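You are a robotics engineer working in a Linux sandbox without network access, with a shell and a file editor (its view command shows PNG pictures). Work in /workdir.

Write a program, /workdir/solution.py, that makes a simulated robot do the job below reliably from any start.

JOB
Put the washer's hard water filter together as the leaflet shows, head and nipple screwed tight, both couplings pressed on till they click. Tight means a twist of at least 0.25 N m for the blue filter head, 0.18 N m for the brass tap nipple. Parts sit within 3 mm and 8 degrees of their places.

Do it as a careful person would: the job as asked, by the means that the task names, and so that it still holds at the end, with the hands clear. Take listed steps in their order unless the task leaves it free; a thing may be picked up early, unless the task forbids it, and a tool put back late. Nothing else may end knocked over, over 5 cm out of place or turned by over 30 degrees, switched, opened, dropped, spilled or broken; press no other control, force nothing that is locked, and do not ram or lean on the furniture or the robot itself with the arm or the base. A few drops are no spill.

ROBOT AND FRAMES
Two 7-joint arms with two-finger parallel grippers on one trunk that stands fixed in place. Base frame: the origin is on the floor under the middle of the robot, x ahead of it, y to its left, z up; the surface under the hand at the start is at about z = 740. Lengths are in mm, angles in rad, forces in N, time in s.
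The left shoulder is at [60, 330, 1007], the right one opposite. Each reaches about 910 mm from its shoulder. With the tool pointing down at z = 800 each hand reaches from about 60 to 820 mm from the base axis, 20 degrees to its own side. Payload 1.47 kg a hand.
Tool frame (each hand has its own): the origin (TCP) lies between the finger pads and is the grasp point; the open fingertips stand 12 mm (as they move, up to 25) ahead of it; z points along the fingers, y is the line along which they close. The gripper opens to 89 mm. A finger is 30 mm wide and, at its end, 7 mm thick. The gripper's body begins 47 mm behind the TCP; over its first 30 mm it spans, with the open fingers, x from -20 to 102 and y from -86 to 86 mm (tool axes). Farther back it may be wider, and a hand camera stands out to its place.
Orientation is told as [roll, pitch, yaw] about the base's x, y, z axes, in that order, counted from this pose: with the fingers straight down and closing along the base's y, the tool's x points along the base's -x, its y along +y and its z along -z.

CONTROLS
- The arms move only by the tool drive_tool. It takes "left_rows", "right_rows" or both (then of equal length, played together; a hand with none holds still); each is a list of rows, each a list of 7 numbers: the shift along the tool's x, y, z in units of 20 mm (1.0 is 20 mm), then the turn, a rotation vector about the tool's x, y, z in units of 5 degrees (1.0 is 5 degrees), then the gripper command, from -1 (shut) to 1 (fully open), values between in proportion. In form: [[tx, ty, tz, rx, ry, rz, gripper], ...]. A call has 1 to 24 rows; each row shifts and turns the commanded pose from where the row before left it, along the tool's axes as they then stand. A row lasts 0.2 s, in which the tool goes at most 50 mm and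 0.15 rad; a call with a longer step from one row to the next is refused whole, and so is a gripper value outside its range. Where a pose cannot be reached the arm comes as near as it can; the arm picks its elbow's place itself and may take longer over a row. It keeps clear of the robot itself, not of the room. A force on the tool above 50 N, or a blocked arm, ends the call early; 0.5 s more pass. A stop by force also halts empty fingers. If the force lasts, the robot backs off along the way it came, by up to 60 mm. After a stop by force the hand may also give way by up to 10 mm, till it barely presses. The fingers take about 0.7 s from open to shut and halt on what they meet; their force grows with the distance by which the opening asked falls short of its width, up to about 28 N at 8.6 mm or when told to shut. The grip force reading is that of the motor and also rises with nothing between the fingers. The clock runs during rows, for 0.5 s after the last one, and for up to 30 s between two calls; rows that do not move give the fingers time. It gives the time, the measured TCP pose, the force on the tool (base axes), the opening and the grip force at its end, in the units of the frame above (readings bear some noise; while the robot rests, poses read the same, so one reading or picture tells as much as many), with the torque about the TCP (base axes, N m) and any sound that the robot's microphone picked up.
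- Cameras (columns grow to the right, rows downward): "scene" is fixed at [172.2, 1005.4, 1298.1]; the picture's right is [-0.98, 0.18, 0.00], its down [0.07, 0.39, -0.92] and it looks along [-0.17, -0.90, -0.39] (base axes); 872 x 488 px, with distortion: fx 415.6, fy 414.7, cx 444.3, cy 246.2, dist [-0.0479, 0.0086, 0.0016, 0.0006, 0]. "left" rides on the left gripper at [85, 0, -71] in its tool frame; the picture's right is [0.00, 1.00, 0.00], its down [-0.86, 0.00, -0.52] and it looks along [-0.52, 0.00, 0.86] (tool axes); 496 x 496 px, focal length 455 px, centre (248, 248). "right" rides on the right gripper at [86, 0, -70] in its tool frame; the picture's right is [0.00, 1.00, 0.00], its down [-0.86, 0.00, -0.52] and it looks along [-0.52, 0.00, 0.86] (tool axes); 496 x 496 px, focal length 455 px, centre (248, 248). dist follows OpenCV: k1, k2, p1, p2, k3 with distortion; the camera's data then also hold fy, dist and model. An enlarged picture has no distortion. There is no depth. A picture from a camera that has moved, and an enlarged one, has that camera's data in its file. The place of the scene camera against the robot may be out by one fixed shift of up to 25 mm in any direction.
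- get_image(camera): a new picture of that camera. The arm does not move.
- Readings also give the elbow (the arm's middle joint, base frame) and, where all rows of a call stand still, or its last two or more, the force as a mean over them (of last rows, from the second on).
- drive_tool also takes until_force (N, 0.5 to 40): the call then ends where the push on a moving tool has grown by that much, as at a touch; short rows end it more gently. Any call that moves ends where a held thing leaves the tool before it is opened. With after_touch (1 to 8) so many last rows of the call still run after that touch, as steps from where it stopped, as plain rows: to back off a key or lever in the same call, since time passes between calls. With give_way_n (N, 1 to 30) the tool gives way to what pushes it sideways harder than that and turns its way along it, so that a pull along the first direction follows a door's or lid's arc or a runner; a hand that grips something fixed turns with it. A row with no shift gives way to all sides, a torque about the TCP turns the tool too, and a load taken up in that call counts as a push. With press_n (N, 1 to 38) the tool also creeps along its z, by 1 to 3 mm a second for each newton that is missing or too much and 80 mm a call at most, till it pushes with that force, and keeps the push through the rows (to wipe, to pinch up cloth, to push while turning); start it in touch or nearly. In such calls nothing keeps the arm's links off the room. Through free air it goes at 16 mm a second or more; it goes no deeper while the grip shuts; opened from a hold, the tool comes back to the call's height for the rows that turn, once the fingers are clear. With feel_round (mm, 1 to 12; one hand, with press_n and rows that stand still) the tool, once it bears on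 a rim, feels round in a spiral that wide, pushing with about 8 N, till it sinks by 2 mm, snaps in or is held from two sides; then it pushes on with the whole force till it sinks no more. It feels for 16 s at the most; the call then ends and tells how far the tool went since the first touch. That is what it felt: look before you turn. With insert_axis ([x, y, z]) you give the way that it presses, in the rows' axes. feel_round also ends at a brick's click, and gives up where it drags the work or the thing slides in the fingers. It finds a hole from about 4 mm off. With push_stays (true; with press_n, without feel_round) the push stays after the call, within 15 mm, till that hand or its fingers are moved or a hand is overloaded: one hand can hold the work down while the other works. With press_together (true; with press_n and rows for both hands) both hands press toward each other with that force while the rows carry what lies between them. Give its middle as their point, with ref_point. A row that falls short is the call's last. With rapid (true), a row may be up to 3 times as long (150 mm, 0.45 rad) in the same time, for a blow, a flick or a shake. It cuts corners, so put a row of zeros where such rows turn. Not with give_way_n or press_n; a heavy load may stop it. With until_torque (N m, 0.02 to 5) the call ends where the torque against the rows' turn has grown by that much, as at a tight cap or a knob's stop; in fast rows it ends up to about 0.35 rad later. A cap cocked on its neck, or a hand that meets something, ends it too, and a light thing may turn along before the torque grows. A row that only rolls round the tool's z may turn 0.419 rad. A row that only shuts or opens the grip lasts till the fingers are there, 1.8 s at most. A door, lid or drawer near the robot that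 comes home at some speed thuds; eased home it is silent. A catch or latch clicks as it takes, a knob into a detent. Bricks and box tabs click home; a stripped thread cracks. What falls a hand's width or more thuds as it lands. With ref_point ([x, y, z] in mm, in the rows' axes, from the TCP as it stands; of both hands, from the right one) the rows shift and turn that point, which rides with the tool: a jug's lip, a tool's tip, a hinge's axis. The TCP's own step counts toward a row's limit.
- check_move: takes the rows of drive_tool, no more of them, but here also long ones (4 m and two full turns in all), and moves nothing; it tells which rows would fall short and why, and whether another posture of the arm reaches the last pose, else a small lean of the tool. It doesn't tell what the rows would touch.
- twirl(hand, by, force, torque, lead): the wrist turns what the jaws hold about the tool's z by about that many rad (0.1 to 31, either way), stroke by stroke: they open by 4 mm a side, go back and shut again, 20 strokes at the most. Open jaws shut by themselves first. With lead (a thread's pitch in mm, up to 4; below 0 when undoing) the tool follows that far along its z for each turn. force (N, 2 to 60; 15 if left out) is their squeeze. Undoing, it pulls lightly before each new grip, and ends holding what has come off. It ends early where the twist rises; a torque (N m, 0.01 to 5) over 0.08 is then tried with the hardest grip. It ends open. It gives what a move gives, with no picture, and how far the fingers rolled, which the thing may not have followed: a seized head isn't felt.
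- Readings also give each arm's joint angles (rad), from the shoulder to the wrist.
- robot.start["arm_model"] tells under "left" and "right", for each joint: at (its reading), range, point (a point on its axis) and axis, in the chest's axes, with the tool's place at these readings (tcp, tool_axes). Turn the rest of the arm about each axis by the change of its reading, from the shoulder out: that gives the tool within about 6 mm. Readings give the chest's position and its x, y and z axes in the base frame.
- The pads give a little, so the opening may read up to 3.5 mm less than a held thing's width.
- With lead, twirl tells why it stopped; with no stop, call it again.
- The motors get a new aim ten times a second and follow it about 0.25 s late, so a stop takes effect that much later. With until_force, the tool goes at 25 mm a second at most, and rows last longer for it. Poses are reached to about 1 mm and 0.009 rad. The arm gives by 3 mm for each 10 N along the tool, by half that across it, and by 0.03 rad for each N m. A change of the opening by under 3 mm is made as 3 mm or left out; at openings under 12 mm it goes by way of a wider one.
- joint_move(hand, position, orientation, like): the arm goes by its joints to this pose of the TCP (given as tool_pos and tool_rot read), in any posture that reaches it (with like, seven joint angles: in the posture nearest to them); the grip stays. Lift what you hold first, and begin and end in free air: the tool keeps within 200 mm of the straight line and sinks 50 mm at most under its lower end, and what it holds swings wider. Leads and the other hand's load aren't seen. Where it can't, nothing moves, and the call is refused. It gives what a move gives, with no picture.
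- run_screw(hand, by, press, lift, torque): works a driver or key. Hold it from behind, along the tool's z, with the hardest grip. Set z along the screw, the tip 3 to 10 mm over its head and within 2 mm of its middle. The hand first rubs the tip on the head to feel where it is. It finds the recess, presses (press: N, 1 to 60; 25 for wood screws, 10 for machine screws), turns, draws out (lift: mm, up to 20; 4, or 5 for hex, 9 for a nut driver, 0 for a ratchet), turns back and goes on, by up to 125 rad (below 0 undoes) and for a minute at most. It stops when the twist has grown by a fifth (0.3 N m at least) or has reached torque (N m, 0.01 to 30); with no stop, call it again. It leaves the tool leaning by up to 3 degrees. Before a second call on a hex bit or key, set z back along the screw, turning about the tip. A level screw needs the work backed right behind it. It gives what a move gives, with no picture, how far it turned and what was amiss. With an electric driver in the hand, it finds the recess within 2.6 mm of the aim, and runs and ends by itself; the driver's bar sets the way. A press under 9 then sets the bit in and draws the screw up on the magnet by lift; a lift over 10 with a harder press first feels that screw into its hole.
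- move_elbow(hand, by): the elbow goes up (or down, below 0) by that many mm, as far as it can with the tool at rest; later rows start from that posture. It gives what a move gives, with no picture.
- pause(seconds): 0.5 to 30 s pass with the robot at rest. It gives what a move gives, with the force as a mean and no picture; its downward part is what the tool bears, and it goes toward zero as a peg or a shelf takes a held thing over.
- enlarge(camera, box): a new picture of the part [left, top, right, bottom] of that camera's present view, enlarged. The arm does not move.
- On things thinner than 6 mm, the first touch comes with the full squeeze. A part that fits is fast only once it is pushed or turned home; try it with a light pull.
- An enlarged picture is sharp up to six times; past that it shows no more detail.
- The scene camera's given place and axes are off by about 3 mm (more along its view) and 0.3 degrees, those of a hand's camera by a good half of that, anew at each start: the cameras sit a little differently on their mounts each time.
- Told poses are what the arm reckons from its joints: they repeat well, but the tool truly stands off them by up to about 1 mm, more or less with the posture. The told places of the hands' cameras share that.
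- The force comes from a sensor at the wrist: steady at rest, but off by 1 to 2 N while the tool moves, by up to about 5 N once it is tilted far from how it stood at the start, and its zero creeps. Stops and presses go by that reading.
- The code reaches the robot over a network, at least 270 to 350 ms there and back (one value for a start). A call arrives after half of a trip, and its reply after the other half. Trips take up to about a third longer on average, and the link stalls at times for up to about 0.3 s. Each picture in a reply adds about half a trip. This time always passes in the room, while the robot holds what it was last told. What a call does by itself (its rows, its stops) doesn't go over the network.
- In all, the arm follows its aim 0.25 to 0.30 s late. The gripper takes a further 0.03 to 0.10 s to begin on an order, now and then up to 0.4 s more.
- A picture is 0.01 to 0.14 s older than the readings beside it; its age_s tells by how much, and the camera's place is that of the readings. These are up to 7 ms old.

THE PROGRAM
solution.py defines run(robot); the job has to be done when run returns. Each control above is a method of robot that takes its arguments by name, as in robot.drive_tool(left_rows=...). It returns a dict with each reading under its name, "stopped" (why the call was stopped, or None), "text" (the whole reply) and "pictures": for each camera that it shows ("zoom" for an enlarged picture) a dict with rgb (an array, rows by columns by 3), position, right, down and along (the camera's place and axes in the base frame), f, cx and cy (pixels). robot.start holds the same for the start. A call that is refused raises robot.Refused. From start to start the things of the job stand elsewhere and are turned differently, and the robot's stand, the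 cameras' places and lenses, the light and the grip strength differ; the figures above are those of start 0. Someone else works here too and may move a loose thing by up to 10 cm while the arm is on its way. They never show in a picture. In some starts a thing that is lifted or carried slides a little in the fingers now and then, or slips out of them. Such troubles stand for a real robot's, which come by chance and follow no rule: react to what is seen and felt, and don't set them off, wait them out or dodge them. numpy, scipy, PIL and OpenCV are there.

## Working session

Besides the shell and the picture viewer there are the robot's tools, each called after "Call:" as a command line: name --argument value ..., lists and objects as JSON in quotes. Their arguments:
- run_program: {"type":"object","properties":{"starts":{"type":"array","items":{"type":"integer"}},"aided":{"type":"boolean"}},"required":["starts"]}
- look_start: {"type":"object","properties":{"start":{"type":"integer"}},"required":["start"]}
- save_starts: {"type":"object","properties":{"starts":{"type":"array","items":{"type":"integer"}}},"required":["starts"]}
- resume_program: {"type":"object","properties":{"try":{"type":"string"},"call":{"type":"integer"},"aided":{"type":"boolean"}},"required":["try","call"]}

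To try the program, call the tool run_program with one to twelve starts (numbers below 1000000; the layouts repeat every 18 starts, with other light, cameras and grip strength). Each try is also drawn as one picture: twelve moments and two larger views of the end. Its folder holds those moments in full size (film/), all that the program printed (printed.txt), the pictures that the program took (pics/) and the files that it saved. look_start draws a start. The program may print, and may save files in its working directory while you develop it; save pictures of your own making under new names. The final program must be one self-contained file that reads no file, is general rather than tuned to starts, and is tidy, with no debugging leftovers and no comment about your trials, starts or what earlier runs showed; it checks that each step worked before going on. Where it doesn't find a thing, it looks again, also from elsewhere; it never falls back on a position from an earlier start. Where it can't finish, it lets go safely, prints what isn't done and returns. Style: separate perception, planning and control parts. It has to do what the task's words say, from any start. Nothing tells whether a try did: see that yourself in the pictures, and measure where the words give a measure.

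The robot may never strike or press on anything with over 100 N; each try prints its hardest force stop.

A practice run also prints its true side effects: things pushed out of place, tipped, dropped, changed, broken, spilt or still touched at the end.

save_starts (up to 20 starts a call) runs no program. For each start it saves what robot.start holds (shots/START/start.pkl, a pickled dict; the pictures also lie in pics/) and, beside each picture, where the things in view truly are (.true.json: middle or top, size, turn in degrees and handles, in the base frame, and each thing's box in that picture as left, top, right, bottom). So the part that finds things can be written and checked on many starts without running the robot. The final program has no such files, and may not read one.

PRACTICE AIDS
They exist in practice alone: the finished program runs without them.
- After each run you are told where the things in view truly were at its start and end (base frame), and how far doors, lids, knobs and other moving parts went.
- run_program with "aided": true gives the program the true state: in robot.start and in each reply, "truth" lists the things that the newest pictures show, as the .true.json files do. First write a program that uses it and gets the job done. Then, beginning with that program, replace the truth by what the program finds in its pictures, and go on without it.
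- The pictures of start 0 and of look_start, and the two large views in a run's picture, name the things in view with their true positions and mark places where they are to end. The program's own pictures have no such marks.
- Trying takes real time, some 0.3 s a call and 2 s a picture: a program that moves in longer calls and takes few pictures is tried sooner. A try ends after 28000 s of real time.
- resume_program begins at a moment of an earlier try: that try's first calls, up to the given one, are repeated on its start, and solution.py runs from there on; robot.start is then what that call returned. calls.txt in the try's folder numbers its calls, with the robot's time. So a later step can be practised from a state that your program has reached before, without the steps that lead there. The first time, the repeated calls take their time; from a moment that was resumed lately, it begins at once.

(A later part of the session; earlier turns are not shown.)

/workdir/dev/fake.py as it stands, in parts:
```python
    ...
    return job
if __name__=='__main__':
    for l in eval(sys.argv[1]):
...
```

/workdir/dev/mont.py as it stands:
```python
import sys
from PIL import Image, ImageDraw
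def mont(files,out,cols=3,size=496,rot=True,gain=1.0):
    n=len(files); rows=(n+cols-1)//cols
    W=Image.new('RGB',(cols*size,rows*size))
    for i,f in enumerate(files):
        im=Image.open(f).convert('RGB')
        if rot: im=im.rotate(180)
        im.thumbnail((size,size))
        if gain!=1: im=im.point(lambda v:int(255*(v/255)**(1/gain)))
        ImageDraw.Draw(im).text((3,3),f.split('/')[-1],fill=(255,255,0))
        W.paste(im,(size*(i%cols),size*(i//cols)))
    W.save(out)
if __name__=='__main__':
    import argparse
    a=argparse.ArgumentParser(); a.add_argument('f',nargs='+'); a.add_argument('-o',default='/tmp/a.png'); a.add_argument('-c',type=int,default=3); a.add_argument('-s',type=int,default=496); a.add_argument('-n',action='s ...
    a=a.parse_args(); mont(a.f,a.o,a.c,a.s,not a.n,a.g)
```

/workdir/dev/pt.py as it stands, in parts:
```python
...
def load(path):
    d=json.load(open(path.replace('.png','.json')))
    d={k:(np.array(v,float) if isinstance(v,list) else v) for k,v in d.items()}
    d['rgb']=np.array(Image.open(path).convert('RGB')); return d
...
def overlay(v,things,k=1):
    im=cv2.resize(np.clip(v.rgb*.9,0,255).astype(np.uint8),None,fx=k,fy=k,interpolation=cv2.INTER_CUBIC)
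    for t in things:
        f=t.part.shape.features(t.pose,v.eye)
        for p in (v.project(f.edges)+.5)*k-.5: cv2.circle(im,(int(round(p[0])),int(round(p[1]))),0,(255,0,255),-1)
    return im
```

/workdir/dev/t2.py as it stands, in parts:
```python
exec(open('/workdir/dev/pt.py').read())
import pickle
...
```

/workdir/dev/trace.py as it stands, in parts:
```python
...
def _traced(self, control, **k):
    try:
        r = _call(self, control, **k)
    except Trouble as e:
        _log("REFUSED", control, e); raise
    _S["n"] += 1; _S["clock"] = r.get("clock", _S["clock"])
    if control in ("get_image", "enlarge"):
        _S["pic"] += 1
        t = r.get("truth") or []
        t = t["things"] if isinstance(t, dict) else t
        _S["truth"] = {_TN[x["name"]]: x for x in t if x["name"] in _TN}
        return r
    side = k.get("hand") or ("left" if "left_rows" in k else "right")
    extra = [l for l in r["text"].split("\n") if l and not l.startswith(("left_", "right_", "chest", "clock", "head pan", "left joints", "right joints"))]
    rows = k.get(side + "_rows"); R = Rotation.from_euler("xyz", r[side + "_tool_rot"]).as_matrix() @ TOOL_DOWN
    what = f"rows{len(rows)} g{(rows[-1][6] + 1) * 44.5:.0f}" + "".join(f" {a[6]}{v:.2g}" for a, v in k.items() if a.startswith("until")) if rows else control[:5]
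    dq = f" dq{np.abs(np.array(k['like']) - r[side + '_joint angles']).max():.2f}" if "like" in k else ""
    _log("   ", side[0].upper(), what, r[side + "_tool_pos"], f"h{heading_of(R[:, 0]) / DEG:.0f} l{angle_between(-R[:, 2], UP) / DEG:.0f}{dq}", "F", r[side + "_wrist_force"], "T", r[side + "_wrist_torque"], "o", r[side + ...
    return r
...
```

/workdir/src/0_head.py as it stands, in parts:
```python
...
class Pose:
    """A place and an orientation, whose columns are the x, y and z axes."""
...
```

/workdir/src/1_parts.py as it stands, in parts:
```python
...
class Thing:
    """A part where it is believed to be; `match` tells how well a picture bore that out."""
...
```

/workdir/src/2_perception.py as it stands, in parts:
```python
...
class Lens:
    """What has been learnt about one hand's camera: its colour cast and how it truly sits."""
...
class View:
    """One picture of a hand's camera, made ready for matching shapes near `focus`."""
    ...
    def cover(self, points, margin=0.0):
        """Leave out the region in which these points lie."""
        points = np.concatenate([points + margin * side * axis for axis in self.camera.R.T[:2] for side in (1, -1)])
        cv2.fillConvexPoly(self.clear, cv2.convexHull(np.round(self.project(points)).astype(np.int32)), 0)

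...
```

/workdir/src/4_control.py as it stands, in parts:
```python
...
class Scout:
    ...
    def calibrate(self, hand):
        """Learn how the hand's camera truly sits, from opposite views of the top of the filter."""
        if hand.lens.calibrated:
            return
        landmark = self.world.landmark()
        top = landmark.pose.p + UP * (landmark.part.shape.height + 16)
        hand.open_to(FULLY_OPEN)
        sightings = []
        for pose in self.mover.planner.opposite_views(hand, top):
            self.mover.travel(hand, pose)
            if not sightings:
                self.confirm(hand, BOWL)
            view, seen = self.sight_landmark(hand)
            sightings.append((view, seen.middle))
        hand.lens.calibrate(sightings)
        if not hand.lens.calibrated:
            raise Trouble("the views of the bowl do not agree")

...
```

```bash
cd /workdir && grep -v "     [LR] " runs/017_start3/log.txt | cut -c1-190 | sed -n 1,130p
```

```text
   0    0.0 SURVEY
   4    7.4   identify p2 orange cartridge m0.92 at [543.  237.1 753. ] tilt 0.0 h-0 moved [ 0.3 -0.  -0. ] err [ 2.   1.1 -0. ] true tilt 0
   5    7.4   identify p3 white cartridge m0.92 at [421.9 140.2 758. ] tilt 0.0 h-0 moved [ 0.4 -0.2  0. ] err [0.9 1.2 0. ] true tilt 0
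   6    7.4   identify p4 filter head m0.85 at [404.2 -81.4 755.5] tilt 0.0 h0 moved [ 0.5 -0.1 -0. ] err [ 0.2 -0.4  0.5] true tilt 0
   7    7.4   identify p5 green divider m0.83 at [459.   61.9 746. ] tilt 0.0 h-0 moved [ 0.3 -0.3 -0. ] err [ 1.  -0.1 -0. ] true tilt 0
   8    7.4   identify p6 sealing ring m0.79 at [572.4  31.2 755.5] tilt 0.0 h0 moved [ 1.  -0.4 -0. ] err [1.4 0.2 0.5] true tilt 0
   9    7.4   identify p7 steel strainer m0.60 at [ 597.6 -159.9  746. ] tilt 0.0 h-0 moved [ 0.8 -0.2 -0. ] err [ 0.6 -0.9 -0. ] true tilt 0
  10    7.4   identify p8 filter bowl m0.39 at [383.9 -51.  791. ] tilt 0.0 h-59 moved [ 1.2 -1.7 -0. ] err [-63.1 139.7   0. ] true tilt 0 yaw 178.0
  11    7.4   identify p9 white cartridge m0.46 at [263.1 226.2 758.5] tilt 89.2 h0 moved [ 9.  -9.1  6.5] err [-157.9   87.2    0.5] true tilt 0
  15   32.3   identify p11 filter bowl m0.83 at [ 446.5 -188.9  791. ] tilt 0.0 h178 moved [-0.2  0.3  0. ] err [-0.5  1.8  0. ] true tilt 0 yaw 178.0
  16   32.3   identify p12 steel strainer m0.80 at [ 596.7 -157.8  746. ] tilt 0.0 h0 moved [-0.7  0.  -0. ] err [-0.3  1.2 -0. ] true tilt 0
  17   32.3   identify p13 yellow coupling m0.79 at [ 436.1 -382.1  752. ] tilt 101.6 h114 moved [ 0.3 -0.5  0. ] err [-1.9  0.9 -0. ] true tilt 100
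  18   32.3   identify p14 tap nipple m0.76 at [ 615.9 -209.6  754. ] tilt 91.6 h177 moved [ 0.4  0.3 -0. ] err [-0.1  1.4  0. ] true tilt 92
  19   32.3   identify p15 screen washer m0.83 at [ 473.9 -269.4  747. ] tilt 0.0 h-0 moved [ 0.1 -0.1 -0. ] err [-1.1  1.6 -0. ] true tilt 0
  20   32.3   identify p16 grey coupling m0.60 at [ 585.  -357.4  752. ] tilt 101.4 h-95 moved [0.5 0.6 0. ] err [-1.   1.6 -0. ] true tilt 100
  23   48.3   identify p18 grey coupling m0.67 at [ 586.8 -356.2  752. ] tilt 101.4 h-96 moved [-1.1  0.4  0. ] err [ 0.8  2.8 -0. ] true tilt 100
  25   55.2 FIT steel strainer
  25   55.2 STATION_BOWL
  25   55.2 TAKE left filter bowl cost 0.0
  29   70.9   recheck p20 filter bowl m0.76 at [ 447.7 -188.9  791. ] tilt 0.0 h178 moved [ 1.2 -0.1  0. ] err [0.7 1.8 0. ] true tilt 0 yaw 178.0
  33   79.3 SET_DOWN left filter bowl@[360.  20. 791.] t0 h75
  41   96.4   recheck p21 filter bowl m0.80 at [358.5  22.2 791. ] tilt 0.0 h75 moved [-1.5  2.2  0. ] err [-0.3  2.5  0. ] true tilt 0 yaw 75.0
  42   96.4   fit_landmark p22 flange m0.61 at [358.5  21.7 824.5] tilt 0.0 h75 moved [ 0.  -0.4  0. ] err [-0.3  2.   0. ] true tilt 0 yaw 75.0
  44   98.9   fit_landmark p23 flange m0.57 at [358.   21.2 824.5] tilt 0.0 h75 moved [-0.5 -0.5  0. ] err [-0.8  1.6  0. ] true tilt 0 yaw 75.0
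  46  103.9   fit_landmark p24 flange m0.55 at [359.5  19.9 824.5] tilt 0.0 h75 moved [ 1.4 -1.4  0. ] err [0.6 0.2 0. ] true tilt 0 yaw 75.0
  48  105.7   fit_landmark p25 flange m0.49 at [358.6  19.1 824.5] tilt 0.0 h75 moved [-0.9 -0.8  0. ] err [-0.2 -0.6  0. ] true tilt 0 yaw 75.0
  48  105.7 CALIBRATED 0.24 [1.2 0.6 1.8] [-1.5 -6.1 -4.1]
  48  105.7 TAKE right steel strainer cost 1.8
  51  113.5   recheck p26 steel strainer m0.72 at [ 596.2 -158.5  746. ] tilt 0.0 h0 moved [-0.5 -0.8 -0. ] err [-0.8  0.5 -0. ] true tilt 0
  55  121.9 SEAT right steel strainer
  57  123.6   fit_landmark p27 flange m0.59 at [359.   20.3 824.5] tilt 0.0 h75 moved [0.4 1.2 0. ] err [0.2 0.6 0. ] true tilt 0 yaw 75.0
  58  123.6   fit_in_hand p28 steel strainer m0.42 at [358.6  18.3 910.1] tilt 0.4 h0 moved [ 0.6 -0.8  0.2] err [-0.4 -0.7  0.1] true tilt 0
  66  136.1   fit_landmark p29 flange m0.70 at [358.7  19.9 824.5] tilt 0.0 h75 moved [-0.3 -0.3  0. ] err [-0.1  0.3  0. ] true tilt 0 yaw 75.0
  67  136.1   fit_height p30 steel strainer m0.33 at [358.7  20.  833.3] tilt 0.1 h75 moved [-0.1  0.  30.3] err [-1.3 -0.  75.3] true tilt 0
  67  136.1 TROUBLE Trouble the steel strainer sits 75 mm too high
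  67  136.1 MAKE_SAFE
  68  140.4 FIT steel strainer
  68  140.4 FIT white cartridge
  68  140.4 STATION_BOWL
  68  140.4 TAKE right white cartridge cost 0.4
  71  144.0   recheck p31 white cartridge m0.82 at [420.  139.1 758. ] tilt 0.0 h-0 moved [-2. -1.  0.] err [-1.   0.1  0. ] true tilt 0
  75  152.4 SEAT right white cartridge
  77  154.3   fit_landmark p32 flange m0.74 at [358.5  20.4 824.5] tilt 0.0 h75 moved [-0.3  0.4  0. ] err [-0.3  0.7  0. ] true tilt 0 yaw 75.0
  78  154.3   fit_in_hand p33 white cartridge m0.50 at [357.8  19.9 921.3] tilt 0.2 h0 moved [ 0.2 -0.1 -0.1] err [-1.2 -0.1 -0.7] true tilt 0
  83  162.0   fit_landmark p34 flange m0.74 at [358.7  20.5 824.5] tilt 0.0 h75 moved [0.2 0.1 0. ] err [-0.1  0.8  0. ] true tilt 0 yaw 75.0
  84  162.0   fit_in_hand p35 white cartridge m0.49 at [357.6  20.6 921.7] tilt 0.4 h0 moved [ 0.1 -0.  -0.2] err [-1.4 -0.4 -0.3] true tilt 0
  89  169.7   fit_landmark p36 flange m0.75 at [358.7  20.5 824.5] tilt 0.0 h75 moved [0. 0. 0.] err [-0.1  0.8  0. ] true tilt 0 yaw 75.0
  90  169.7   fit_in_hand p37 white cartridge m0.50 at [357.6  21.5 921.7] tilt 0.1 h0 moved [ 0.1 -0.  -0.1] err [-0.4 -0.5 -1.3] true tilt 1
  95  177.3   fit_landmark p38 flange m0.73 at [358.6  20.6 824.5] tilt 0.0 h75 moved [-0.1  0.   0. ] err [-0.2  0.9  0. ] true tilt 0 yaw 75.0
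  96  177.3   fit_in_hand p39 white cartridge m0.51 at [358.6  22.1 921.7] tilt 0.0 h0 moved [ 0.1  0.  -0.1] err [-0.4 -0.9 -1.3] true tilt 1
 104  192.2   fit_landmark p40 flange m0.76 at [358.4  20.4 824.5] tilt 0.0 h75 moved [-0.2 -0.2  0. ] err [-0.4  0.7  0. ] true tilt 0 yaw 75.0
 105  192.2   fit_height p41 white cartridge m0.45 at [358.3  20.7 782.6] tilt 0.2 h75 moved [ -0.2   0.3 -38.4] err [-0.7  0.7  0.6] true tilt 0
 105  192.2 FIT green divider
 105  192.2 STATION_BOWL
 105  192.2 TAKE right green divider cost 1.3
 108  198.2   recheck p42 green divider m0.86 at [456.7  62.2 746. ] tilt 0.0 h0 moved [-2.3  0.3 -0. ] err [-1.3  0.2 -0. ] true tilt 0
 112  206.5 SEAT right green divider
 115  209.3   fit_landmark p43 flange m0.61 at [358.4  20.5 824.5] tilt 0.0 h75 moved [0.  0.1 0. ] err [-0.4  0.8  0. ] true tilt 0 yaw 75.0
 116  209.3   fit_in_hand p44 green divider m0.47 at [357.7  21.1 910.1] tilt 0.5 h0 moved [-0.4 -0.2  0.2] err [-1.3  1.1  0.1] true tilt 0
 121  217.1   fit_landmark p45 flange m0.61 at [358.5  20.4 824.5] tilt 0.0 h75 moved [ 0.  -0.2  0. ] err [-0.4  0.7  0. ] true tilt 0 yaw 75.0
 122  217.1   fit_in_hand p46 green divider m0.47 at [358.5  21.  909.9] tilt 0.5 h0 moved [-0.2 -0.3 -0.1] err [-1.5  1.  -0.1] true tilt 0
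 127  225.0   fit_landmark p47 flange m0.61 at [358.8  20.8 824.5] tilt 0.0 h75 moved [0.4 0.4 0. ] err [-1.   0.1  0. ] true tilt 0 yaw 75.0
 128  225.0   fit_in_hand p48 green divider m0.48 at [358.   21.1 910. ] tilt 0.3 h0 moved [-0.2 -0.1 -0.1] err [-2.   0.1 -0. ] true tilt 1
 133  232.5   fit_landmark p49 flange m0.61 at [359.   20.9 824.5] tilt 0.0 h75 moved [0.2 0.2 0. ] err [-0.8  0.2  0. ] true tilt 0 yaw 75.0
 134  232.5   fit_in_hand p50 green divider m0.47 at [360.4  21.4 909.9] tilt 0.3 h0 moved [-0.1 -0.  -0.1] err [-1.6  0.4 -0.1] true tilt 1
 142  245.2   fit_landmark p51 flange m0.62 at [358.9  20.9 824.5] tilt 0.0 h75 moved [-0.2 -0.   0. ] err [-1.   0.2  0. ] true tilt 0 yaw 75.0
 143  245.2   fit_height p52 green divider m0.47 at [358.9  20.9 810.6] tilt 0.1 h75 moved [  0.1   0.  -16.4] err [-1.1 -0.1  4.6] true tilt 0
 143  245.2 TROUBLE Trouble the green divider sits 5 mm too high
 143  245.2 MAKE_SAFE
 144  249.5 FIT green divider
 144  249.5 FIT orange cartridge
 144  249.5 STATION_BOWL
 148  261.1   recheck p53 filter bowl m0.78 at [359.7  22.  791. ] tilt 0.0 h75 moved [0.8 1.1 0. ] err [-0.1  1.3  0. ] true tilt 0 yaw 75.0
 149  261.1   fit_landmark p54 flange m0.74 at [359.8  21.9 824.5] tilt 0.0 h75 moved [ 0.1 -0.1  0. ] err [-0.1  1.2  0. ] true tilt 0 yaw 75.0
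 151  263.5   fit_landmark p55 flange m0.66 at [359.9  21.4 824.5] tilt 0.0 h75 moved [ 0.2 -0.5  0. ] err [0.1 0.7 0. ] true tilt 0 yaw 75.0
 153  268.6   fit_landmark p56 flange m0.70 at [360.6  23.3 824.5] tilt 0.0 h75 moved [0.7 2.  0. ] err [0.8 2.6 0. ] true tilt 0 yaw 75.0
 155  270.4   fit_landmark p57 flange m0.68 at [360.8  23.  824.5] tilt 0.0 h75 moved [ 0.2 -0.3 -0. ] err [1.  2.3 0. ] true tilt 0 yaw 75.0
 155  270.4 CALIBRATED 0.07 [ 0.2 -0.7  1.2] [-0.2  1.4  0.7]
 155  270.4 TAKE left orange cartridge cost 1.3
 158  275.1   recheck p58 orange cartridge m0.87 at [542.2 238.  753. ] tilt 0.0 h0 moved [-0.7  0.8 -0. ] err [ 1.2  2.  -0. ] true tilt 0
 162  283.5 SEAT left orange cartridge
 164  285.4   fit_landmark p59 flange m0.61 at [359.9  21.9 824.5] tilt 0.0 h75 moved [-0.8 -1.1 -0. ] err [0.1 1.2 0. ] true tilt 0 yaw 75.0
 165  285.4   fit_in_hand p60 orange cartridge m0.72 at [360.7  23.8 917. ] tilt 0.1 h0 moved [-0.7  0.6 -0.6] err [1.7 1.8 0. ] true tilt 0
 173  299.1   fit_landmark p61 flange m0.52 at [360.3  22.1 824.5] tilt 0.0 h75 moved [ 0.3  0.2 -0. ] err [0.4 1.4 0. ] true tilt 0 yaw 75.0
 174  299.1   fit_height p62 orange cartridge m0.77 at [360.2  22.5 825.2] tilt 0.7 h75 moved [ -0.    0.4 -14.8] err [1.2 1.5 0.2] true tilt 0
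 174  299.1 FIT sealing ring
 174  299.1 STATION_BOWL
 174  299.1 TAKE left sealing ring cost 0.2
 177  305.5   recheck p63 sealing ring m0.75 at [571.7  32.9 755.5] tilt 0.0 h0 moved [-0.7  1.7 -0. ] err [0.7 1.9 0.5] true tilt 0
 181  313.6 SEAT left sealing ring
 183  315.6   fit_landmark p64 flange m0.54 at [360.5  22.2 824.5] tilt 0.0 h75 moved [0.3 0.1 0. ] err [0.7 1.5 0. ] true tilt 0 yaw 75.0
 184  315.6   fit_in_hand p65 sealing ring m0.48 at [360.3  23.2 907.1] tilt 1.8 h0 moved [-0.9 -1.2  0. ] err [0.3 2.2 1.1] true tilt 0
 192  327.7   fit_landmark p66 flange m0.31 at [359.   23.4 824.5] tilt 0.0 h75 moved [-1.5  1.3  0. ] err [-0.8  2.8  0. ] true tilt 0 yaw 75.0
 193  327.7   recheck p67 filter bowl m0.60 at [359.8  22.4 791. ] tilt 0.0 h75 moved [-0.8  0.3 -0. ] err [-0.1  1.7  0. ] true tilt 0 yaw 75.0
 194  327.7   fit_landmark p68 flange m0.31 at [359.   23.5 824.5] tilt 0.0 h75 moved [-0.7  1.1  0. ] err [-0.8  2.8  0. ] true tilt 0 yaw 75.0
 194  327.7 TROUBLE Trouble the flange does not show clearly
 194  327.7 MAKE_SAFE
 195  332.6 FIT sealing ring
 195  332.6 FIT filter head
 195  332.6 STATION_BOWL
 195  332.6 TAKE left filter head cost 1.6
 198  337.1   recheck p69 filter head m0.82 at [404.7 -80.2 755.5] tilt 0.0 h-0 moved [ 0.5  1.2 -0. ] err [0.7 0.8 0.5] true tilt 0
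 202  345.6 SEAT left filter head
 205  348.8   fit_landmark p70 sealing ring m0.50 at [360.9  26.5 828.5] tilt 0.0 h75 moved [ 1.2  4.1 -0. ] err [ -0.1   4.5 -10.5] true tilt 24
 206  348.8   fit_in_hand p71 filter head m0.58 at [360.9  23.3 919.6] tilt 1.0 h-0 moved [-0.6 -0.5 -0.1] err [0.9 1.3 0.6] true tilt 0
 211  356.1   fit_landmark p72 sealing ring m0.50 at [358.7  24.5 828.5] tilt 0.0 h75 moved [-2.2 -2.   0. ] err [-1.3  3.5 -9.5] true tilt 18
 212  356.1   fit_in_hand p73 filter head m0.61 at [363.3  27.2 920.7] tilt 0.2 h-0 moved [ 0.2 -0.9  0.4] err [1.3 1.2 1.7] true tilt 1
 217  362.6   fit_landmark p74 sealing ring m0.51 at [359.7  24.6 828.5] tilt 0.0 h75 moved [ 1.   0.1 -0. ] err [-0.3  3.6 -9.5] true tilt 15
 218  362.6   fit_in_hand p75 filter head m0.59 at [361.2  25.5 920.4] tilt 0.3 h-0 moved [ 0.  -0.1  0.2] err [1.2 0.5 1.4] true tilt 1
 223  368.9   fit_landmark p76 sealing ring m0.51 at [359.9  24.7 828.5] tilt 0.0 h75 moved [ 0.2  0.  -0. ] err [-0.1  3.7 -8.5] true tilt 17
 224  368.9   fit_in_hand p77 filter head m0.58 at [362.3  24.9 920.6] tilt 0.5 h-0 moved [ 0.1 -0.1  0.1] err [ 1.3 -0.1  1.6] true tilt 1
 229  375.4   fit_landmark p78 sealing ring m0.50 at [360.1  24.  828.5] tilt 0.0 h75 moved [ 0.1 -0.7 -0. ] err [ 0.1  3.  -8.5] true tilt 17
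 230  375.4   fit_in_hand p79 filter head m0.60 at [361.2  26.6 920.4] tilt 0.2 h-0 moved [-0.  0. -0.] err [1.2 0.6 1.4] true tilt 1
 235  382.3   fit_landmark p80 sealing ring m0.51 at [360.   24.4 828.5] tilt 0.0 h75 moved [-0.1  0.4 -0. ] err [-0.   3.4 -8.5] true tilt 16
 236  382.3   fit_in_hand p81 filter head m0.60 at [360.9  24.9 919.6] tilt 0.3 h-0 moved [-0.  0.  0.] err [1.9 0.9 1.6] true tilt 1
 240  389.1 TROUBLE Trouble the filter head does not go into its seat
 240  389.1 MAKE_SAFE
 241  392.3 SET_DOWN left filter head@[ 460.  -140.   755.5] t0 h0
 245  400.9 FIT filter head
 245  400.9 STATION_BOWL
 245  400.9 TAKE left filter head cost 0.3
 247  403.8   recheck p82 filter head m0.82 at [ 461.7 -137.4  755.5] tilt 0.0 h0 moved [ 1.7  2.6 -0. ] err [0.7 1.6 0.5] true tilt 0
 251  412.0 SEAT left filter head
 253  413.9   fit_landmark p83 sealing ring m0.53 at [357.3  22.4 828.5] tilt 0.0 h75 moved [-2.7 -2.  -0. ] err [-1.7  1.4 -9.5] true tilt 17
 254  413.9   fit_in_hand p84 filter head m0.53 at [361.2  26.6 920.5] tilt 0.2 h-0 moved [-0.1 -0.4  0.4] err [2.2 2.6 1.5] true tilt 0
 259  421.4   fit_landmark p85 sealing ring m0.56 at [359.   21.9 828.5] tilt 0.0 h75 moved [ 1.7 -0.5  0. ] err [1.  1.9 0.5] true tilt 0
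 260  421.4   fit_in_hand p86 filter head m0.57 at [356.7  24.8 919.4] tilt 0.2 h-0 moved [-1.  -0.6  0.1] err [0.7 1.8 1.4] true tilt 0
 265  428.8   fit_landmark p87 sealing ring m0.56 at [358.9  22.  828.5] tilt 0.0 h75 moved [-0.1  0.1  0. ] err [0.9 2.  0.5] true tilt 0
 266  428.8   fit_in_hand p88 filter head m0.57 at [359.7  24.4 919.6] tilt 0.7 h-0 moved [-0.2 -0.2 -0.1] err [0.7 1.4 0.6] true tilt 0
 271  436.2   fit_landmark p89 sealing ring m0.54 at [359.   21.8 828.5] tilt 0.0 h75 moved [ 0.1 -0.2  0. ] err [1.  1.8 0.5] true tilt 0
```

```bash
cd /workdir && sed -i 's/" | ".join(e\[:150\] for e in extra))/" | ".join(e[:18] if e.startswith("stopped in row") and "as was asked" in e else e[:170] for e in extra))/' dev/trace.py; sed -n '/^  75 /,/^ 105 /p' runs/017_start3/log.txt | cut -c1-150 | sed 's/ T \[[^]]*\]//' | grep -v fit_
```

```text
  75  152.4     R rows3 g26 [420.0, 139.0, 813.9] h75 l0 F [-0.2, 0.2, -0.3] o 36.0 
  75  152.4 SEAT right white cartridge
  76  154.3     R joint [358.5, 19.4, 950.0] h75 l0 dq0.05 F [-0.2, 0.2, -0.3] o 36.0 
  79  156.7     R rows3 g26 [358.1, 20.3, 894.3] h75 l0 F [-0.3, 0.1, 0.0] o 36.0 
  80  157.8     R rows1 g26 [358.2, 20.3, 894.6] h75 l0 F [-0.3, 0.0, -0.3] o 36.0 
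  81  160.4     R rows23 g26 f3.5 [358.3, 20.8, 886.1] h75 l0 F [-0.3, 0.0, -0.2] o 36.0 stopped in row 9 (right hand): the forc
  82  162.0     R rows4 g26 [358.1, 20.4, 950.7] h75 l0 F [-0.2, 0.1, -0.3] o 36.0 
  85  164.5     R rows3 g26 [358.7, 20.7, 894.3] h75 l0 F [-0.2, 0.2, -0.1] o 36.0 
  86  165.6     R rows1 g26 [358.8, 20.8, 894.7] h75 l0 F [-0.1, 0.1, -0.4] o 36.0 
  87  168.0     R rows23 g26 f3.5 [358.1, 21.0, 886.2] h75 l0 F [-0.3, 0.1, -0.3] o 36.0 stopped in row 9 (right hand): the forc
  88  169.7     R rows4 g26 [358.3, 21.6, 950.4] h75 l0 F [-0.3, 0.3, -0.3] o 36.0 
  91  172.2     R rows3 g26 [358.1, 21.6, 894.3] h75 l0 F [-0.2, 0.2, -0.3] o 36.0 
  92  173.2     R rows1 g26 [358.7, 21.8, 894.9] h75 l0 F [-0.2, 0.2, -0.2] o 36.0 
  93  175.7     R rows23 g26 f3.5 [359.1, 21.9, 886.8] h75 l0 F [-0.3, 0.0, 0.0] o 36.0 stopped in row 9 (right hand): the forc
  94  177.3     R rows4 g26 [359.0, 22.3, 950.6] h75 l0 F [-0.2, 0.4, -0.3] o 36.0 
  97  179.8     R rows3 g26 [358.4, 20.4, 894.1] h75 l0 F [-0.2, 0.2, -0.3] o 36.0 
  98  180.9     R rows1 g26 [358.4, 20.5, 894.4] h75 l0 F [-0.2, 0.1, -0.3] o 36.0 
  99  186.3     R rows23 g26 f3.5 [358.0, 19.8, 866.6] h75 l0 F [-0.4, -0.5, 2.4] o 36.0 
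 100  187.4     R rows1 g26 [358.0, 19.8, 866.7] h75 l0 F [0.1, 0.4, 0.5] o 36.0 
 101  188.6     R rows1 g48 [358.0, 19.7, 866.6] h75 l0 F [-0.2, 0.3, 0.0] o 48.0 
 102  191.0     R rows7 g48 [358.2, 21.0, 941.7] h75 l0 F [-0.3, -0.1, -0.1] o 48.0 
 103  192.2     R rows1 g70 [358.4, 20.5, 941.2] h75 l0 F [-0.2, 0.1, -0.2] o 70.0 
```

```bash
cd /workdir && ls runs/017_start3/pics | head -8; python3 dev/mont.py runs/017_start1/pics/*004_*.png runs/017_start1/pics/*008_*.png runs/017_start1/pics/*009_*.png runs/017_start1/pics/*020_*.png -c 4 -s 300
```

```text
000_left.json
000_left.png
000_right.json
000_right.png
000_scene.json
000_scene.png
004_left.json
004_left.png
```

```bash
cd /workdir && ls runs/017_start3/pics | tr '\n' ' ' | sed 's/[0-9]*_[a-z]*.json //g' | cut -c1-400; python3 dev/mont.py runs/017_start3/pics/044_*.png runs/017_start3/pics/057_*.png runs/017_start3/pics/058_*.png runs/017_start3/pics/067_*.png runs/017_start3/pics/078_*.png runs/017_start3/pics/116_*.png runs/017_start3/pics/143_*.png runs/017_start3/pics/184_*.png -c 4 -s 400
```

```text
000_left.png 000_right.png 000_scene.png 004_left.png 005_zoom.png 007_zoom.png 008_zoom.png 009_zoom.png 011_zoom.png 012_zoom.png 013_zoom.png 015_zoom.png 019_right.png 020_zoom.png 022_zoom.png 023_zoom.png 024_zoom.png 025_zoom.png 027_zoom.png 030_right.png 031_zoom.png 034_right.png 040_zoom.png 056_zoom.png 057_zoom.png 059_zoom.png 062_zoom.png 064_zoom.png 068_zoom.png 075_zoom.png 076_zTraceback (most recent call last):
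  File "/workdir/dev/mont.py", line 17, in <module>
    a=a.parse_args(); mont(a.f,a.o,a.c,a.s,not a.n,a.g)
                      ~~~~^^^^^^^^^^^^^^^^^^^^^^^^^^^^^
  File "/workdir/dev/mont.py", line 7, in mont
    im=Image.open(f).convert('RGB')
       ~~~~~~~~~~^^^
    fp = builtins.open(filename, "rb")
FileNotFoundError: [Errno 2] No such file or directory: 'runs/017_start3/pics/044_*.png'
```

View /tmp/a.png

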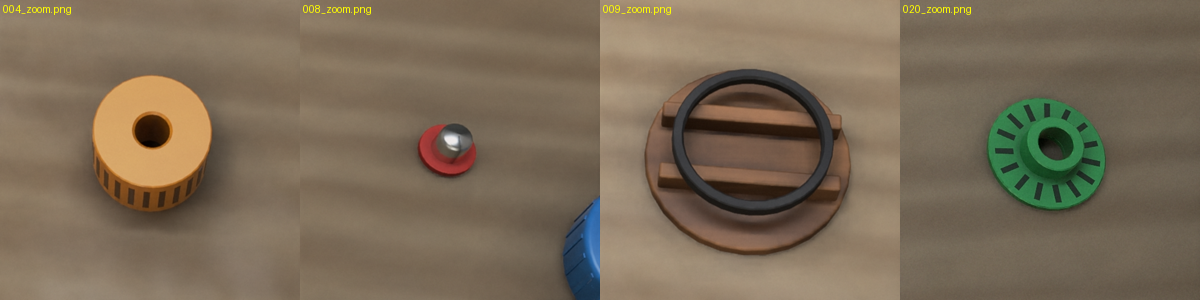

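```bash
cd /workdir && cat > dev/show.py <<'EOF'
"""show.py run pics... [-s size] [-c cols] [-n no overlay]"""
import pickle,argparse,os
exec(open('/workdir/dev/pt.py').read())
PARTS={p.name:p for p in list(globals().values()) if isinstance(p,Part)}
def picfiles(run): return [None]+[f for f in sorted(glob.glob(f'{run}/pics/*.png')) if not os.path.basename(f).startswith('000_')]
def unflat(t): return Thing(PARTS[t[0]],Pose(t[1],t[2]),t[3])
def fits(run): return pickle.load(open(run+'/fits.pkl','rb'))['fits']
def review(run,rec,files=None):
    L=Lens.__new__(Lens); L.mount=Pose(*rec['mount']); L.cast=rec['cast']; L.error=rec['error']; L.calibrated=rec['calibrated']
    v=View(load((files or picfiles(run))[rec['pic']]),L,rec['opening'],rec['focus'])
    for pts,m in rec['covers']: v.cover(pts,m)
    return v
def world(v,rec,key='out'):
    t=unflat(rec[key]); return Thing(t.part,v.tool@t.pose,t.match) if rec['fn']=='fit_in_hand' else t
def sheet(ims,cols,size,labels=None):
    rows=(len(ims)+cols-1)//cols; S=np.zeros((rows*size,cols*size,3),np.uint8)
    for i,im in enumerate(ims):
        im=cv2.resize(im,(size,size),interpolation=cv2.INTER_AREA)
        if labels: cv2.putText(im,labels[i],(3,13),0,.45,(255,255,0),1)
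        S[i//cols*size:][:size,i%cols*size:][:,:size]=im
    Image.fromarray(S).save('/tmp/a.png')
if __name__=='__main__':
    a=argparse.ArgumentParser(); a.add_argument('run'); a.add_argument('p',nargs='+'); a.add_argument('-s',type=int,default=400); a.add_argument('-c',type=int,default=4); a.add_argument('-n',action='store_true'); a=a.parse_args()
    ims=[];labs=[]; run=a.run
    for p in a.p:
        if not p.isdigit(): run=p; continue
        run=glob.glob(f'/workdir/runs/{run}')[0] if not run.startswith('/') else run
        F=picfiles(run); r=[r for r in fits(run) if r['pic']==int(p)]
        if r:
            v=review(run,r[-1],F); ims.append(overlay(v,[] if a.n else [world(v,r[-1])])); labs.append(f"p{p} {r[-1]['out'][0]} {r[-1]['out'][3]:.2f}")
        else: ims.append(load(F[int(p)])['rgb']); labs.append(f'p{p}')
    sheet(ims,min(a.c,len(ims)),a.s,labs)
EOF
python3 dev/show.py 017_start3 23 27 28 30 33 44 52 65 -s 430
```

```text
(no output)
```

View /tmp/a.png

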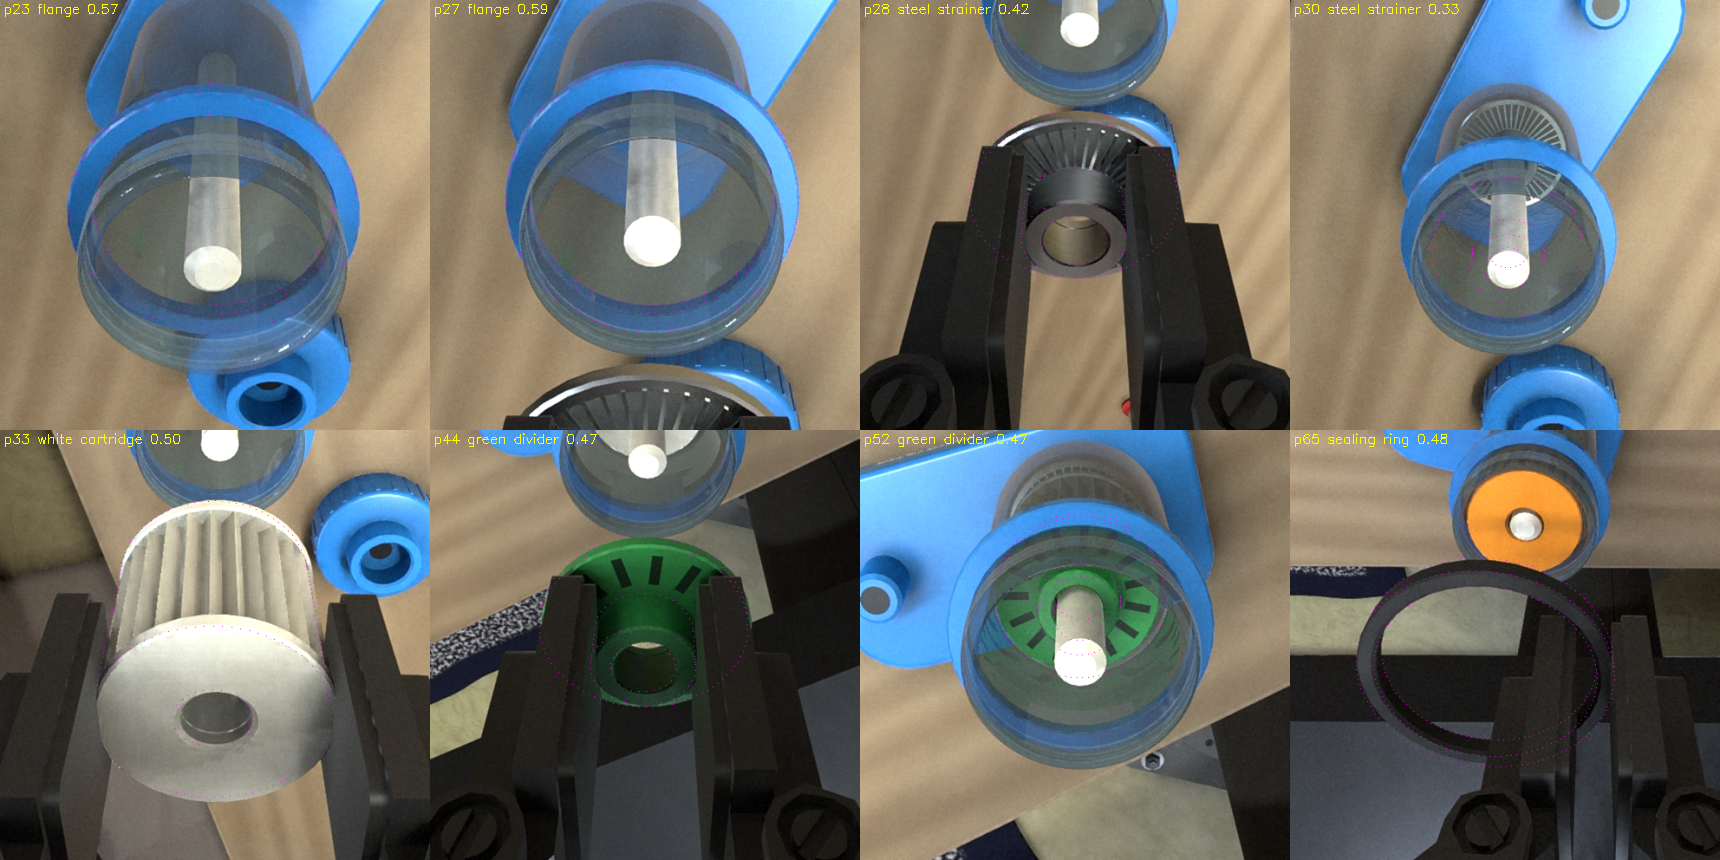

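```bash
cd /workdir && cat > dev/lg.sh <<'EOF'
#!/bin/bash
# lg.sh run from to
awk -v a=$2 -v b=$3 '$1>=a && $1<=b' /workdir/runs/$1/log.txt | sed -E 's/ T \[[^]]*\]//; s/stopped in row ([0-9]+) \([a-z]+ hand\): the (force|torque)[^|]*/STOP\1 /; s/^ *([0-9]+) +[0-9.]+ +/\1 /; s/ moved \[[^]]*\]//; s/  +/ /g' | cut -c1-${W:-170}
EOF
chmod +x dev/lg.sh; dev/lg.sh 017_start3 177 191; dev/lg.sh 017_start3 207 209;  dev/lg.sh 017_start3 283 353 | grep -v "rows1 g\|rows7\|joint" | cut -c1-130 | tail -42
```

```text
177 recheck p63 sealing ring m0.75 at [571.7 32.9 755.5] tilt 0.0 h0 err [0.7 1.9 0.5] true tilt 0
178 L rows1 g19 [572.1, 10.1, 839.5] h0 l0 F [0.0, -0.3, -0.1] o 19.2 
179 L rows10 g19 f5 [571.6, 10.0, 779.1] h0 l0 F [0.0, -0.1, -0.2] o 19.2 
180 L rows1 g5 [571.6, 9.9, 779.2] h0 l0 F [-0.1, -0.1, -0.3] o 8.0 
181 L rows3 g5 [571.9, 10.3, 807.0] h0 l0 F [0.0, -0.1, -0.5] o 8.0 
181 SEAT left sealing ring
182 L joint [360.0, -1.3, 930.1] h0 l0 dq0.10 F [0.0, -0.1, -0.3] o 8.0 
183 fit_landmark p64 flange m0.54 at [360.5 22.2 824.5] tilt 0.0 h75 err [0.7 1.5 0. ] true tilt 0 yaw 75.0
184 fit_in_hand p65 sealing ring m0.48 at [360.3 23.2 907.1] tilt 1.8 h0 err [0.3 2.2 1.1] true tilt 0
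185 L rows3 g5 [361.1, 1.2, 874.0] h0 l2 F [-0.1, 0.1, -0.4] o 8.0 
186 L rows1 g5 [361.1, -0.1, 874.3] h0 l2 F [-0.1, -0.2, -0.2] o 8.0 
187 L rows7 g5 f3.5 [361.1, -0.3, 868.1] h0 l2 F [-0.1, 0.0, 0.1] o 8.0 STOP7 
188 L rows1 g5 [361.2, -0.4, 868.1] h0 l2 F [-0.1, -0.2, -0.2] o 8.0 
189 L rows1 g16 [361.2, -0.4, 868.1] h0 l2 F [0.1, -0.1, -0.2] o 15.6 
190 L rows7 g16 [358.6, 1.2, 943.5] h0 l2 F [0.1, -0.1, -0.5] o 15.6 
191 L rows1 g70 [358.5, 1.1, 943.3] h0 l2 F [0.1, -0.2, -0.4] o 69.6 
207 L rows3 g44 [361.2, 26.9, 873.2] h-60 l1 F [0.0, 0.0, -1.1] o 54.8 
208 L rows1 g44 [361.3, 26.9, 874.8] h-60 l1 F [0.1, -0.1, -0.7] o 54.8 
209 L rows8 g44 f3.5 [362.2, 27.3, 869.8] h-60 l1 F [0.4, 0.1, 0.2] o 54.8 STOP7 
287 fit_landmark p95 sealing ring m0.29 at [361.2 23.2 828.5] tilt 0.0 h76 err [2.2 2.2 0.5] true tilt 0
287 TROUBLE Trouble the sealing ring does not show clearly
287 MAKE_SAFE
288 FIT filter head
288 STEADY_BOWL
292 recheck p96 filter bowl m0.87 at [360.2 23. 791. ] tilt 0.0 h76 err [1. 1.4 0. ] true tilt 0 yaw 76.0
294 L rows10 g78 f5 [373.5, 77.0, 768.0] h76 l37 F [-0.1, -2.7, 0.1] o 77.5 
295 SCREW filter head
298 fit_landmark p97 filter head m0.72 at [358.7 22.5 855.5] tilt 0.0 h76 err [-1.3 0.5 0.5] true tilt 0
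300 R rows10 g67 f5 [359.0, 22.5, 865.7] h165 l0 F [-0.2, 0.3, -0.4] o 66.8 
302 R rows18 g44 t0.21 [359.4, 22.3, 864.8] h40 l0 F [1.0, -0.1, 2.4] o 54.5 
304 R rows16 g67 [359.0, 22.1, 864.1] h165 l0 F [-0.4, 0.4, -0.4] o 66.8 
306 R rows18 g44 t0.21 [359.4, 22.2, 863.0] h40 l0 F [1.6, -0.3, 2.5] o 54.8 
308 R rows16 g67 [358.5, 22.3, 862.4] h165 l0 F [-0.2, 0.3, -0.3] o 66.8 
310 R rows18 g44 t0.21 [359.4, 22.5, 861.3] h40 l0 F [1.2, -0.3, 2.5] o 54.8 
312 R rows16 g67 [359.2, 22.8, 860.4] h165 l0 F [-0.2, 0.3, -0.4] o 66.8 
314 R rows18 g44 t0.21 [359.4, 22.3, 859.4] h40 l0 F [1.0, -0.4, 2.2] o 54.5 
316 R rows16 g67 [358.5, 22.4, 858.6] h165 l0 F [-0.2, 0.4, -0.3] o 66.4 
318 R rows18 g44 t0.21 [359.5, 22.5, 857.7] h40 l0 F [2.3, -0.1, 2.1] o 54.5 
320 R rows16 g67 [359.0, 22.6, 859.5] h165 l0 F [-0.2, 0.2, -0.4] o 67.2 
322 R rows18 g44 t0.21 [359.6, 22.4, 858.9] h40 l0 F [0.7, -0.5, 2.3] o 54.5 
324 R rows16 g67 [359.1, 22.7, 858.6] h165 l0 F [0.0, 0.3, -0.2] o 67.2 
326 R rows18 g44 t0.21 [359.3, 22.5, 857.6] h40 l0 F [0.5, -0.8, 2.9] o 54.5 
328 R rows16 g67 [358.5, 22.8, 856.5] h165 l0 F [-0.2, 0.3, -0.2] o 66.8 
330 R rows18 g44 t0.21 [359.3, 22.6, 855.7] h40 l0 F [2.1, -0.3, 2.2] o 54.8 
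332 R rows16 g67 [358.7, 22.4, 854.8] h165 l0 F [-0.1, 0.3, -0.3] o 66.8 
334 R rows18 g44 t0.21 [359.6, 22.2, 854.2] h78 l0 F [1.5, -0.4, -0.3] o 54.8 STOP14 
335 R pause [358.7, 22.6, 854.1] h79 l0 F [1.2, -0.8, -0.2] o 54.8 
336 R pause [358.6, 22.7, 854.1] h79 l0 F [0.4, -0.7, -0.3] o 54.8 
338 R pause [358.4, 22.6, 854.2] h77 l0 F [-2.0, -0.2, -0.2] o 54.8 
339 R pause [358.4, 22.6, 854.2] h77 l0 F [-2.2, -0.2, -0.2] o 54.8 
340 R pause [358.4, 22.5, 854.2] h77 l0 F [-1.2, -0.5, -0.2] o 54.8 
341 R pause [358.5, 22.5, 854.2] h77 l0 F [-1.8, -0.6, -0.2] o 54.8 
342 R pause [358.5, 22.5, 854.2] h77 l0 F [-1.2, -1.0, -0.2] o 54.8 
343 R pause [358.5, 22.5, 854.2] h77 l0 F [-0.9, -0.6, -0.2] o 54.8 
345 R rows12 g67 [358.3, 23.3, 929.1] h166 l0 F [-0.2, 0.3, -0.4] o 66.8 
346 fit_landmark p98 sealing ring m0.15 at [353.9 24.1 828.5] tilt 0.0 h76 err [-5.1 2.1 0.5] true tilt 0
347 recheck p99 filter bowl m0.65 at [358.5 22.5 791. ] tilt 0.0 h75 err [-0.3 0.8 0. ] true tilt 0 yaw 75.0
348 fit_landmark p100 sealing ring m0.17 at [354.3 25.2 828.5] tilt 0.0 h75 err [-4.7 3.2 0.5] true tilt 0
348 TROUBLE Trouble the sealing ring does not show clearly
348 MAKE_SAFE
353 END ['steel strainer', 'white cartridge', 'green divider', 'orange cartridge', 'sealing ring'] cpu 54
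```

```bash
cd /workdir && dev/lg.sh 017_start8 0 200 | grep -v "^[0-9]* [LR] \(joint\|rows[0-9] g[0-9]* \[\)" | cut -c1-140 | grep -v "flange\|identify"; dev/lg.sh 017_start8 0 30 | grep identify | cut -c1-120
```

```text
0 SURVEY
22 FIT steel strainer
22 STATION_BOWL
22 TAKE left filter bowl cost 0.1
26 recheck p17 filter bowl m0.82 at [507. -97.3 791. ] tilt 0.0 h-37 err [ 1.9 -1.4 0. ] true tilt 0 yaw -37.0
28 L rows10 g79 f5 [506.6, -97.0, 835.5] h-120 l0 F [0.1, -0.3, -0.1] o 78.8 
30 SET_DOWN left filter bowl@[ 500. -120. 791.] t0 h75
32 L rows13 g44 f3.5 [500.3, -120.0, 835.7] h-7 l0 F [-0.1, 0.1, 0.1] o 54.4 STOP12 
37 recheck p18 filter bowl m0.74 at [ 499.6 -119.3 791. ] tilt 0.0 h75 err [0.7 1. 0. ] true tilt 0 yaw 75.0
44 CALIBRATED 0.19 [ 0.2 0.5 -0.5] [-0.3 -1. -0.7]
48 recheck p23 filter bowl m0.74 at [ 495.8 -121. 791. ] tilt 0.0 h75 err [-3. -0.7 0. ] true tilt 0 yaw 75.0
55 CALIBRATED 0.13 [ 2.7 -0.2 -1. ] [ 0.9 0.1 -1. ]
55 TAKE left steel strainer cost 0.4
58 recheck p28 steel strainer m0.64 at [557.3 7.1 746. ] tilt 0.0 h0 err [-0.7 -0.9 -0. ] true tilt 0
60 L rows10 g36 f5 [557.8, 7.1, 769.5] h45 l0 F [0.0, -0.3, -0.2] o 36.3 
62 SEAT left steel strainer
66 fit_in_hand p30 steel strainer m0.39 at [ 500.9 -122.3 909.9] tilt 0.7 h-0 err [-1.1 -2.3 -0.1] true tilt 0
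69 L rows10 g7 f3.5 [498.6, -122.5, 869.8] h45 l1 F [0.2, -0.3, -0.3] o 18.1 STOP10 
72 fit_in_hand p32 steel strainer m0.39 at [ 497.6 -122.8 910. ] tilt 0.7 h-0 err [-1.4 -1.8 0. ] true tilt 1
75 L rows10 g7 f3.5 [499.6, -122.8, 868.3] h45 l1 F [0.0, 0.1, 0.3] o 18.1 STOP10 
81 fit_height p34 steel strainer m0.35 at [ 498.7 -122. 816.6] tilt 0.1 h75 err [-0.3 -1. 58.6] true tilt 0
81 TROUBLE Trouble the steel strainer sits 59 mm too high
81 MAKE_SAFE
82 L rows7 g70 f15 [501.4, -120.7, 998.5] h45 l1 F [0.0, -0.1, 0.0] o 69.9 
82 FIT steel strainer
82 FIT white cartridge
82 STATION_BOWL
82 TAKE right white cartridge cost 0.1
86 recheck p35 white cartridge m0.79 at [495.4 91.4 758. ] tilt 0.0 h0 err [ 0.4 -0.6 0. ] true tilt 0
88 R rows10 g55 f5 [495.5, 91.6, 785.8] h0 l0 F [0.4, -0.8, 0.0] o 54.8 
89 TROUBLE Trouble the fingers missed the white cartridge
89 MAKE_SAFE
90 R rows7 g26 f15 [495.5, 91.5, 841.4] h0 l0 F [0.4, -0.7, -0.1] o 26.0 
90 FIT white cartridge
90 STATION_BOWL
90 TAKE right white cartridge cost 0.1
93 recheck p36 white cartridge m0.10 at [480.2 81.4 758.5] tilt 89.3 h31 err [56.2 19.4 0.5] true tilt 0
93 TROUBLE Trouble the white cartridge is not where it was
93 MAKE_SAFE
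94 R rows7 g55 f15 [495.4, 91.3, 916.6] h0 l0 F [0.4, -0.8, -0.3] o 54.8 
94 FIT white cartridge
94 STATION_BOWL
99 TAKE right white cartridge cost 0.1
102 recheck p39 white cartridge m0.81 at [424.1 61.7 758. ] tilt 0.0 h-0 err [ 0.1 -0.3 0. ] true tilt 0
104 R rows10 g55 f5 [424.0, 61.6, 786.3] h0 l0 F [0.6, -0.8, 0.2] o 54.8 
106 SEAT right white cartridge
109 fit_in_hand p41 white cartridge m0.38 at [ 500. -121.1 922.1] tilt 0.5 h-0 err [ 1. -0.1 1.1] true tilt 0
112 R rows23 g26 f3.5 [499.2, -120.6, 866.4] h-0 l1 F [0.2, -0.7, 0.8] o 35.9 STOP23 
118 fit_height p43 white cartridge m0.46 at [ 500.1 -120.8 789.2] tilt 0.5 h75 err [0.1 0.2 7.2] true tilt 0
118 TROUBLE Trouble the white cartridge sits 7 mm too high
118 MAKE_SAFE
119 R rows7 g70 f15 [497.6, -120.9, 996.8] h-0 l1 F [0.6, -0.7, 0.1] o 70.3 
120 END ['steel strainer'] cpu 44
4 identify p2 steel strainer m0.86 at [558.7 3.1 746. ] tilt 0.0 h0 err [ 0.7 -4.9 -0. ] true tilt 0
5 identify p3 white cartridge m0.88 at [495.8 87.1 758. ] tilt 0.0 h0 err [ 0.8 -4.9 -0. ] true tilt 0
6 identify p4 filter bowl m0.72 at [505.3 -99.8 791. ] tilt 0.0 h-37 err [ 0.3 -3.8 0. ] true tilt 0 yaw -37.0
7 identify p5 sealing ring m0.78 at [623. 97. 755.5] tilt 0.0 h-0 err [ 1. -5. 0.5] true tilt 0
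8 identify p6 filter head m0.42 at [481.2 -80.3 767.5] tilt 93.1 h136 err [-149.8 193.7 12.5] true tilt 0
12 identify p8 filter head m0.83 at [ 631.1 -275.8 755.5] tilt 0.0 h-0 err [ 0.1 -1.8 0.5] true tilt 0
13 identify p9 green divider m0.87 at [ 735. -264.3 746. ] tilt 0.0 h-0 err [ 1. -3.3 -0. ] true tilt 0
14 identify p10 orange cartridge m0.91 at [ 669.8 -150.4 753. ] tilt 0.0 h0 err [ 1.8 -2.4 -0. ] true tilt 0
15 identify p11 yellow coupling m0.79 at [740.9 -95.9 752. ] tilt 101.0 h1 err [ 2.9 -2.9 0. ] true tilt 102
16 identify p12 screen washer m0.79 at [ 745.2 -360. 747. ] tilt 0.0 h-0 err [ 1.2 -4. -0. ] true tilt 0
17 identify p13 grey coupling m0.70 at [ 505.8 -296.5 752. ] tilt 100.7 h-57 err [ 0.8 -1.5 -0. ] true tilt 100
18 identify p14 tap nipple m0.69 at [ 757.9 -177.1 754. ] tilt 92.4 h-119 err [ 1.9 -3.1 0. ] true tilt 92
```

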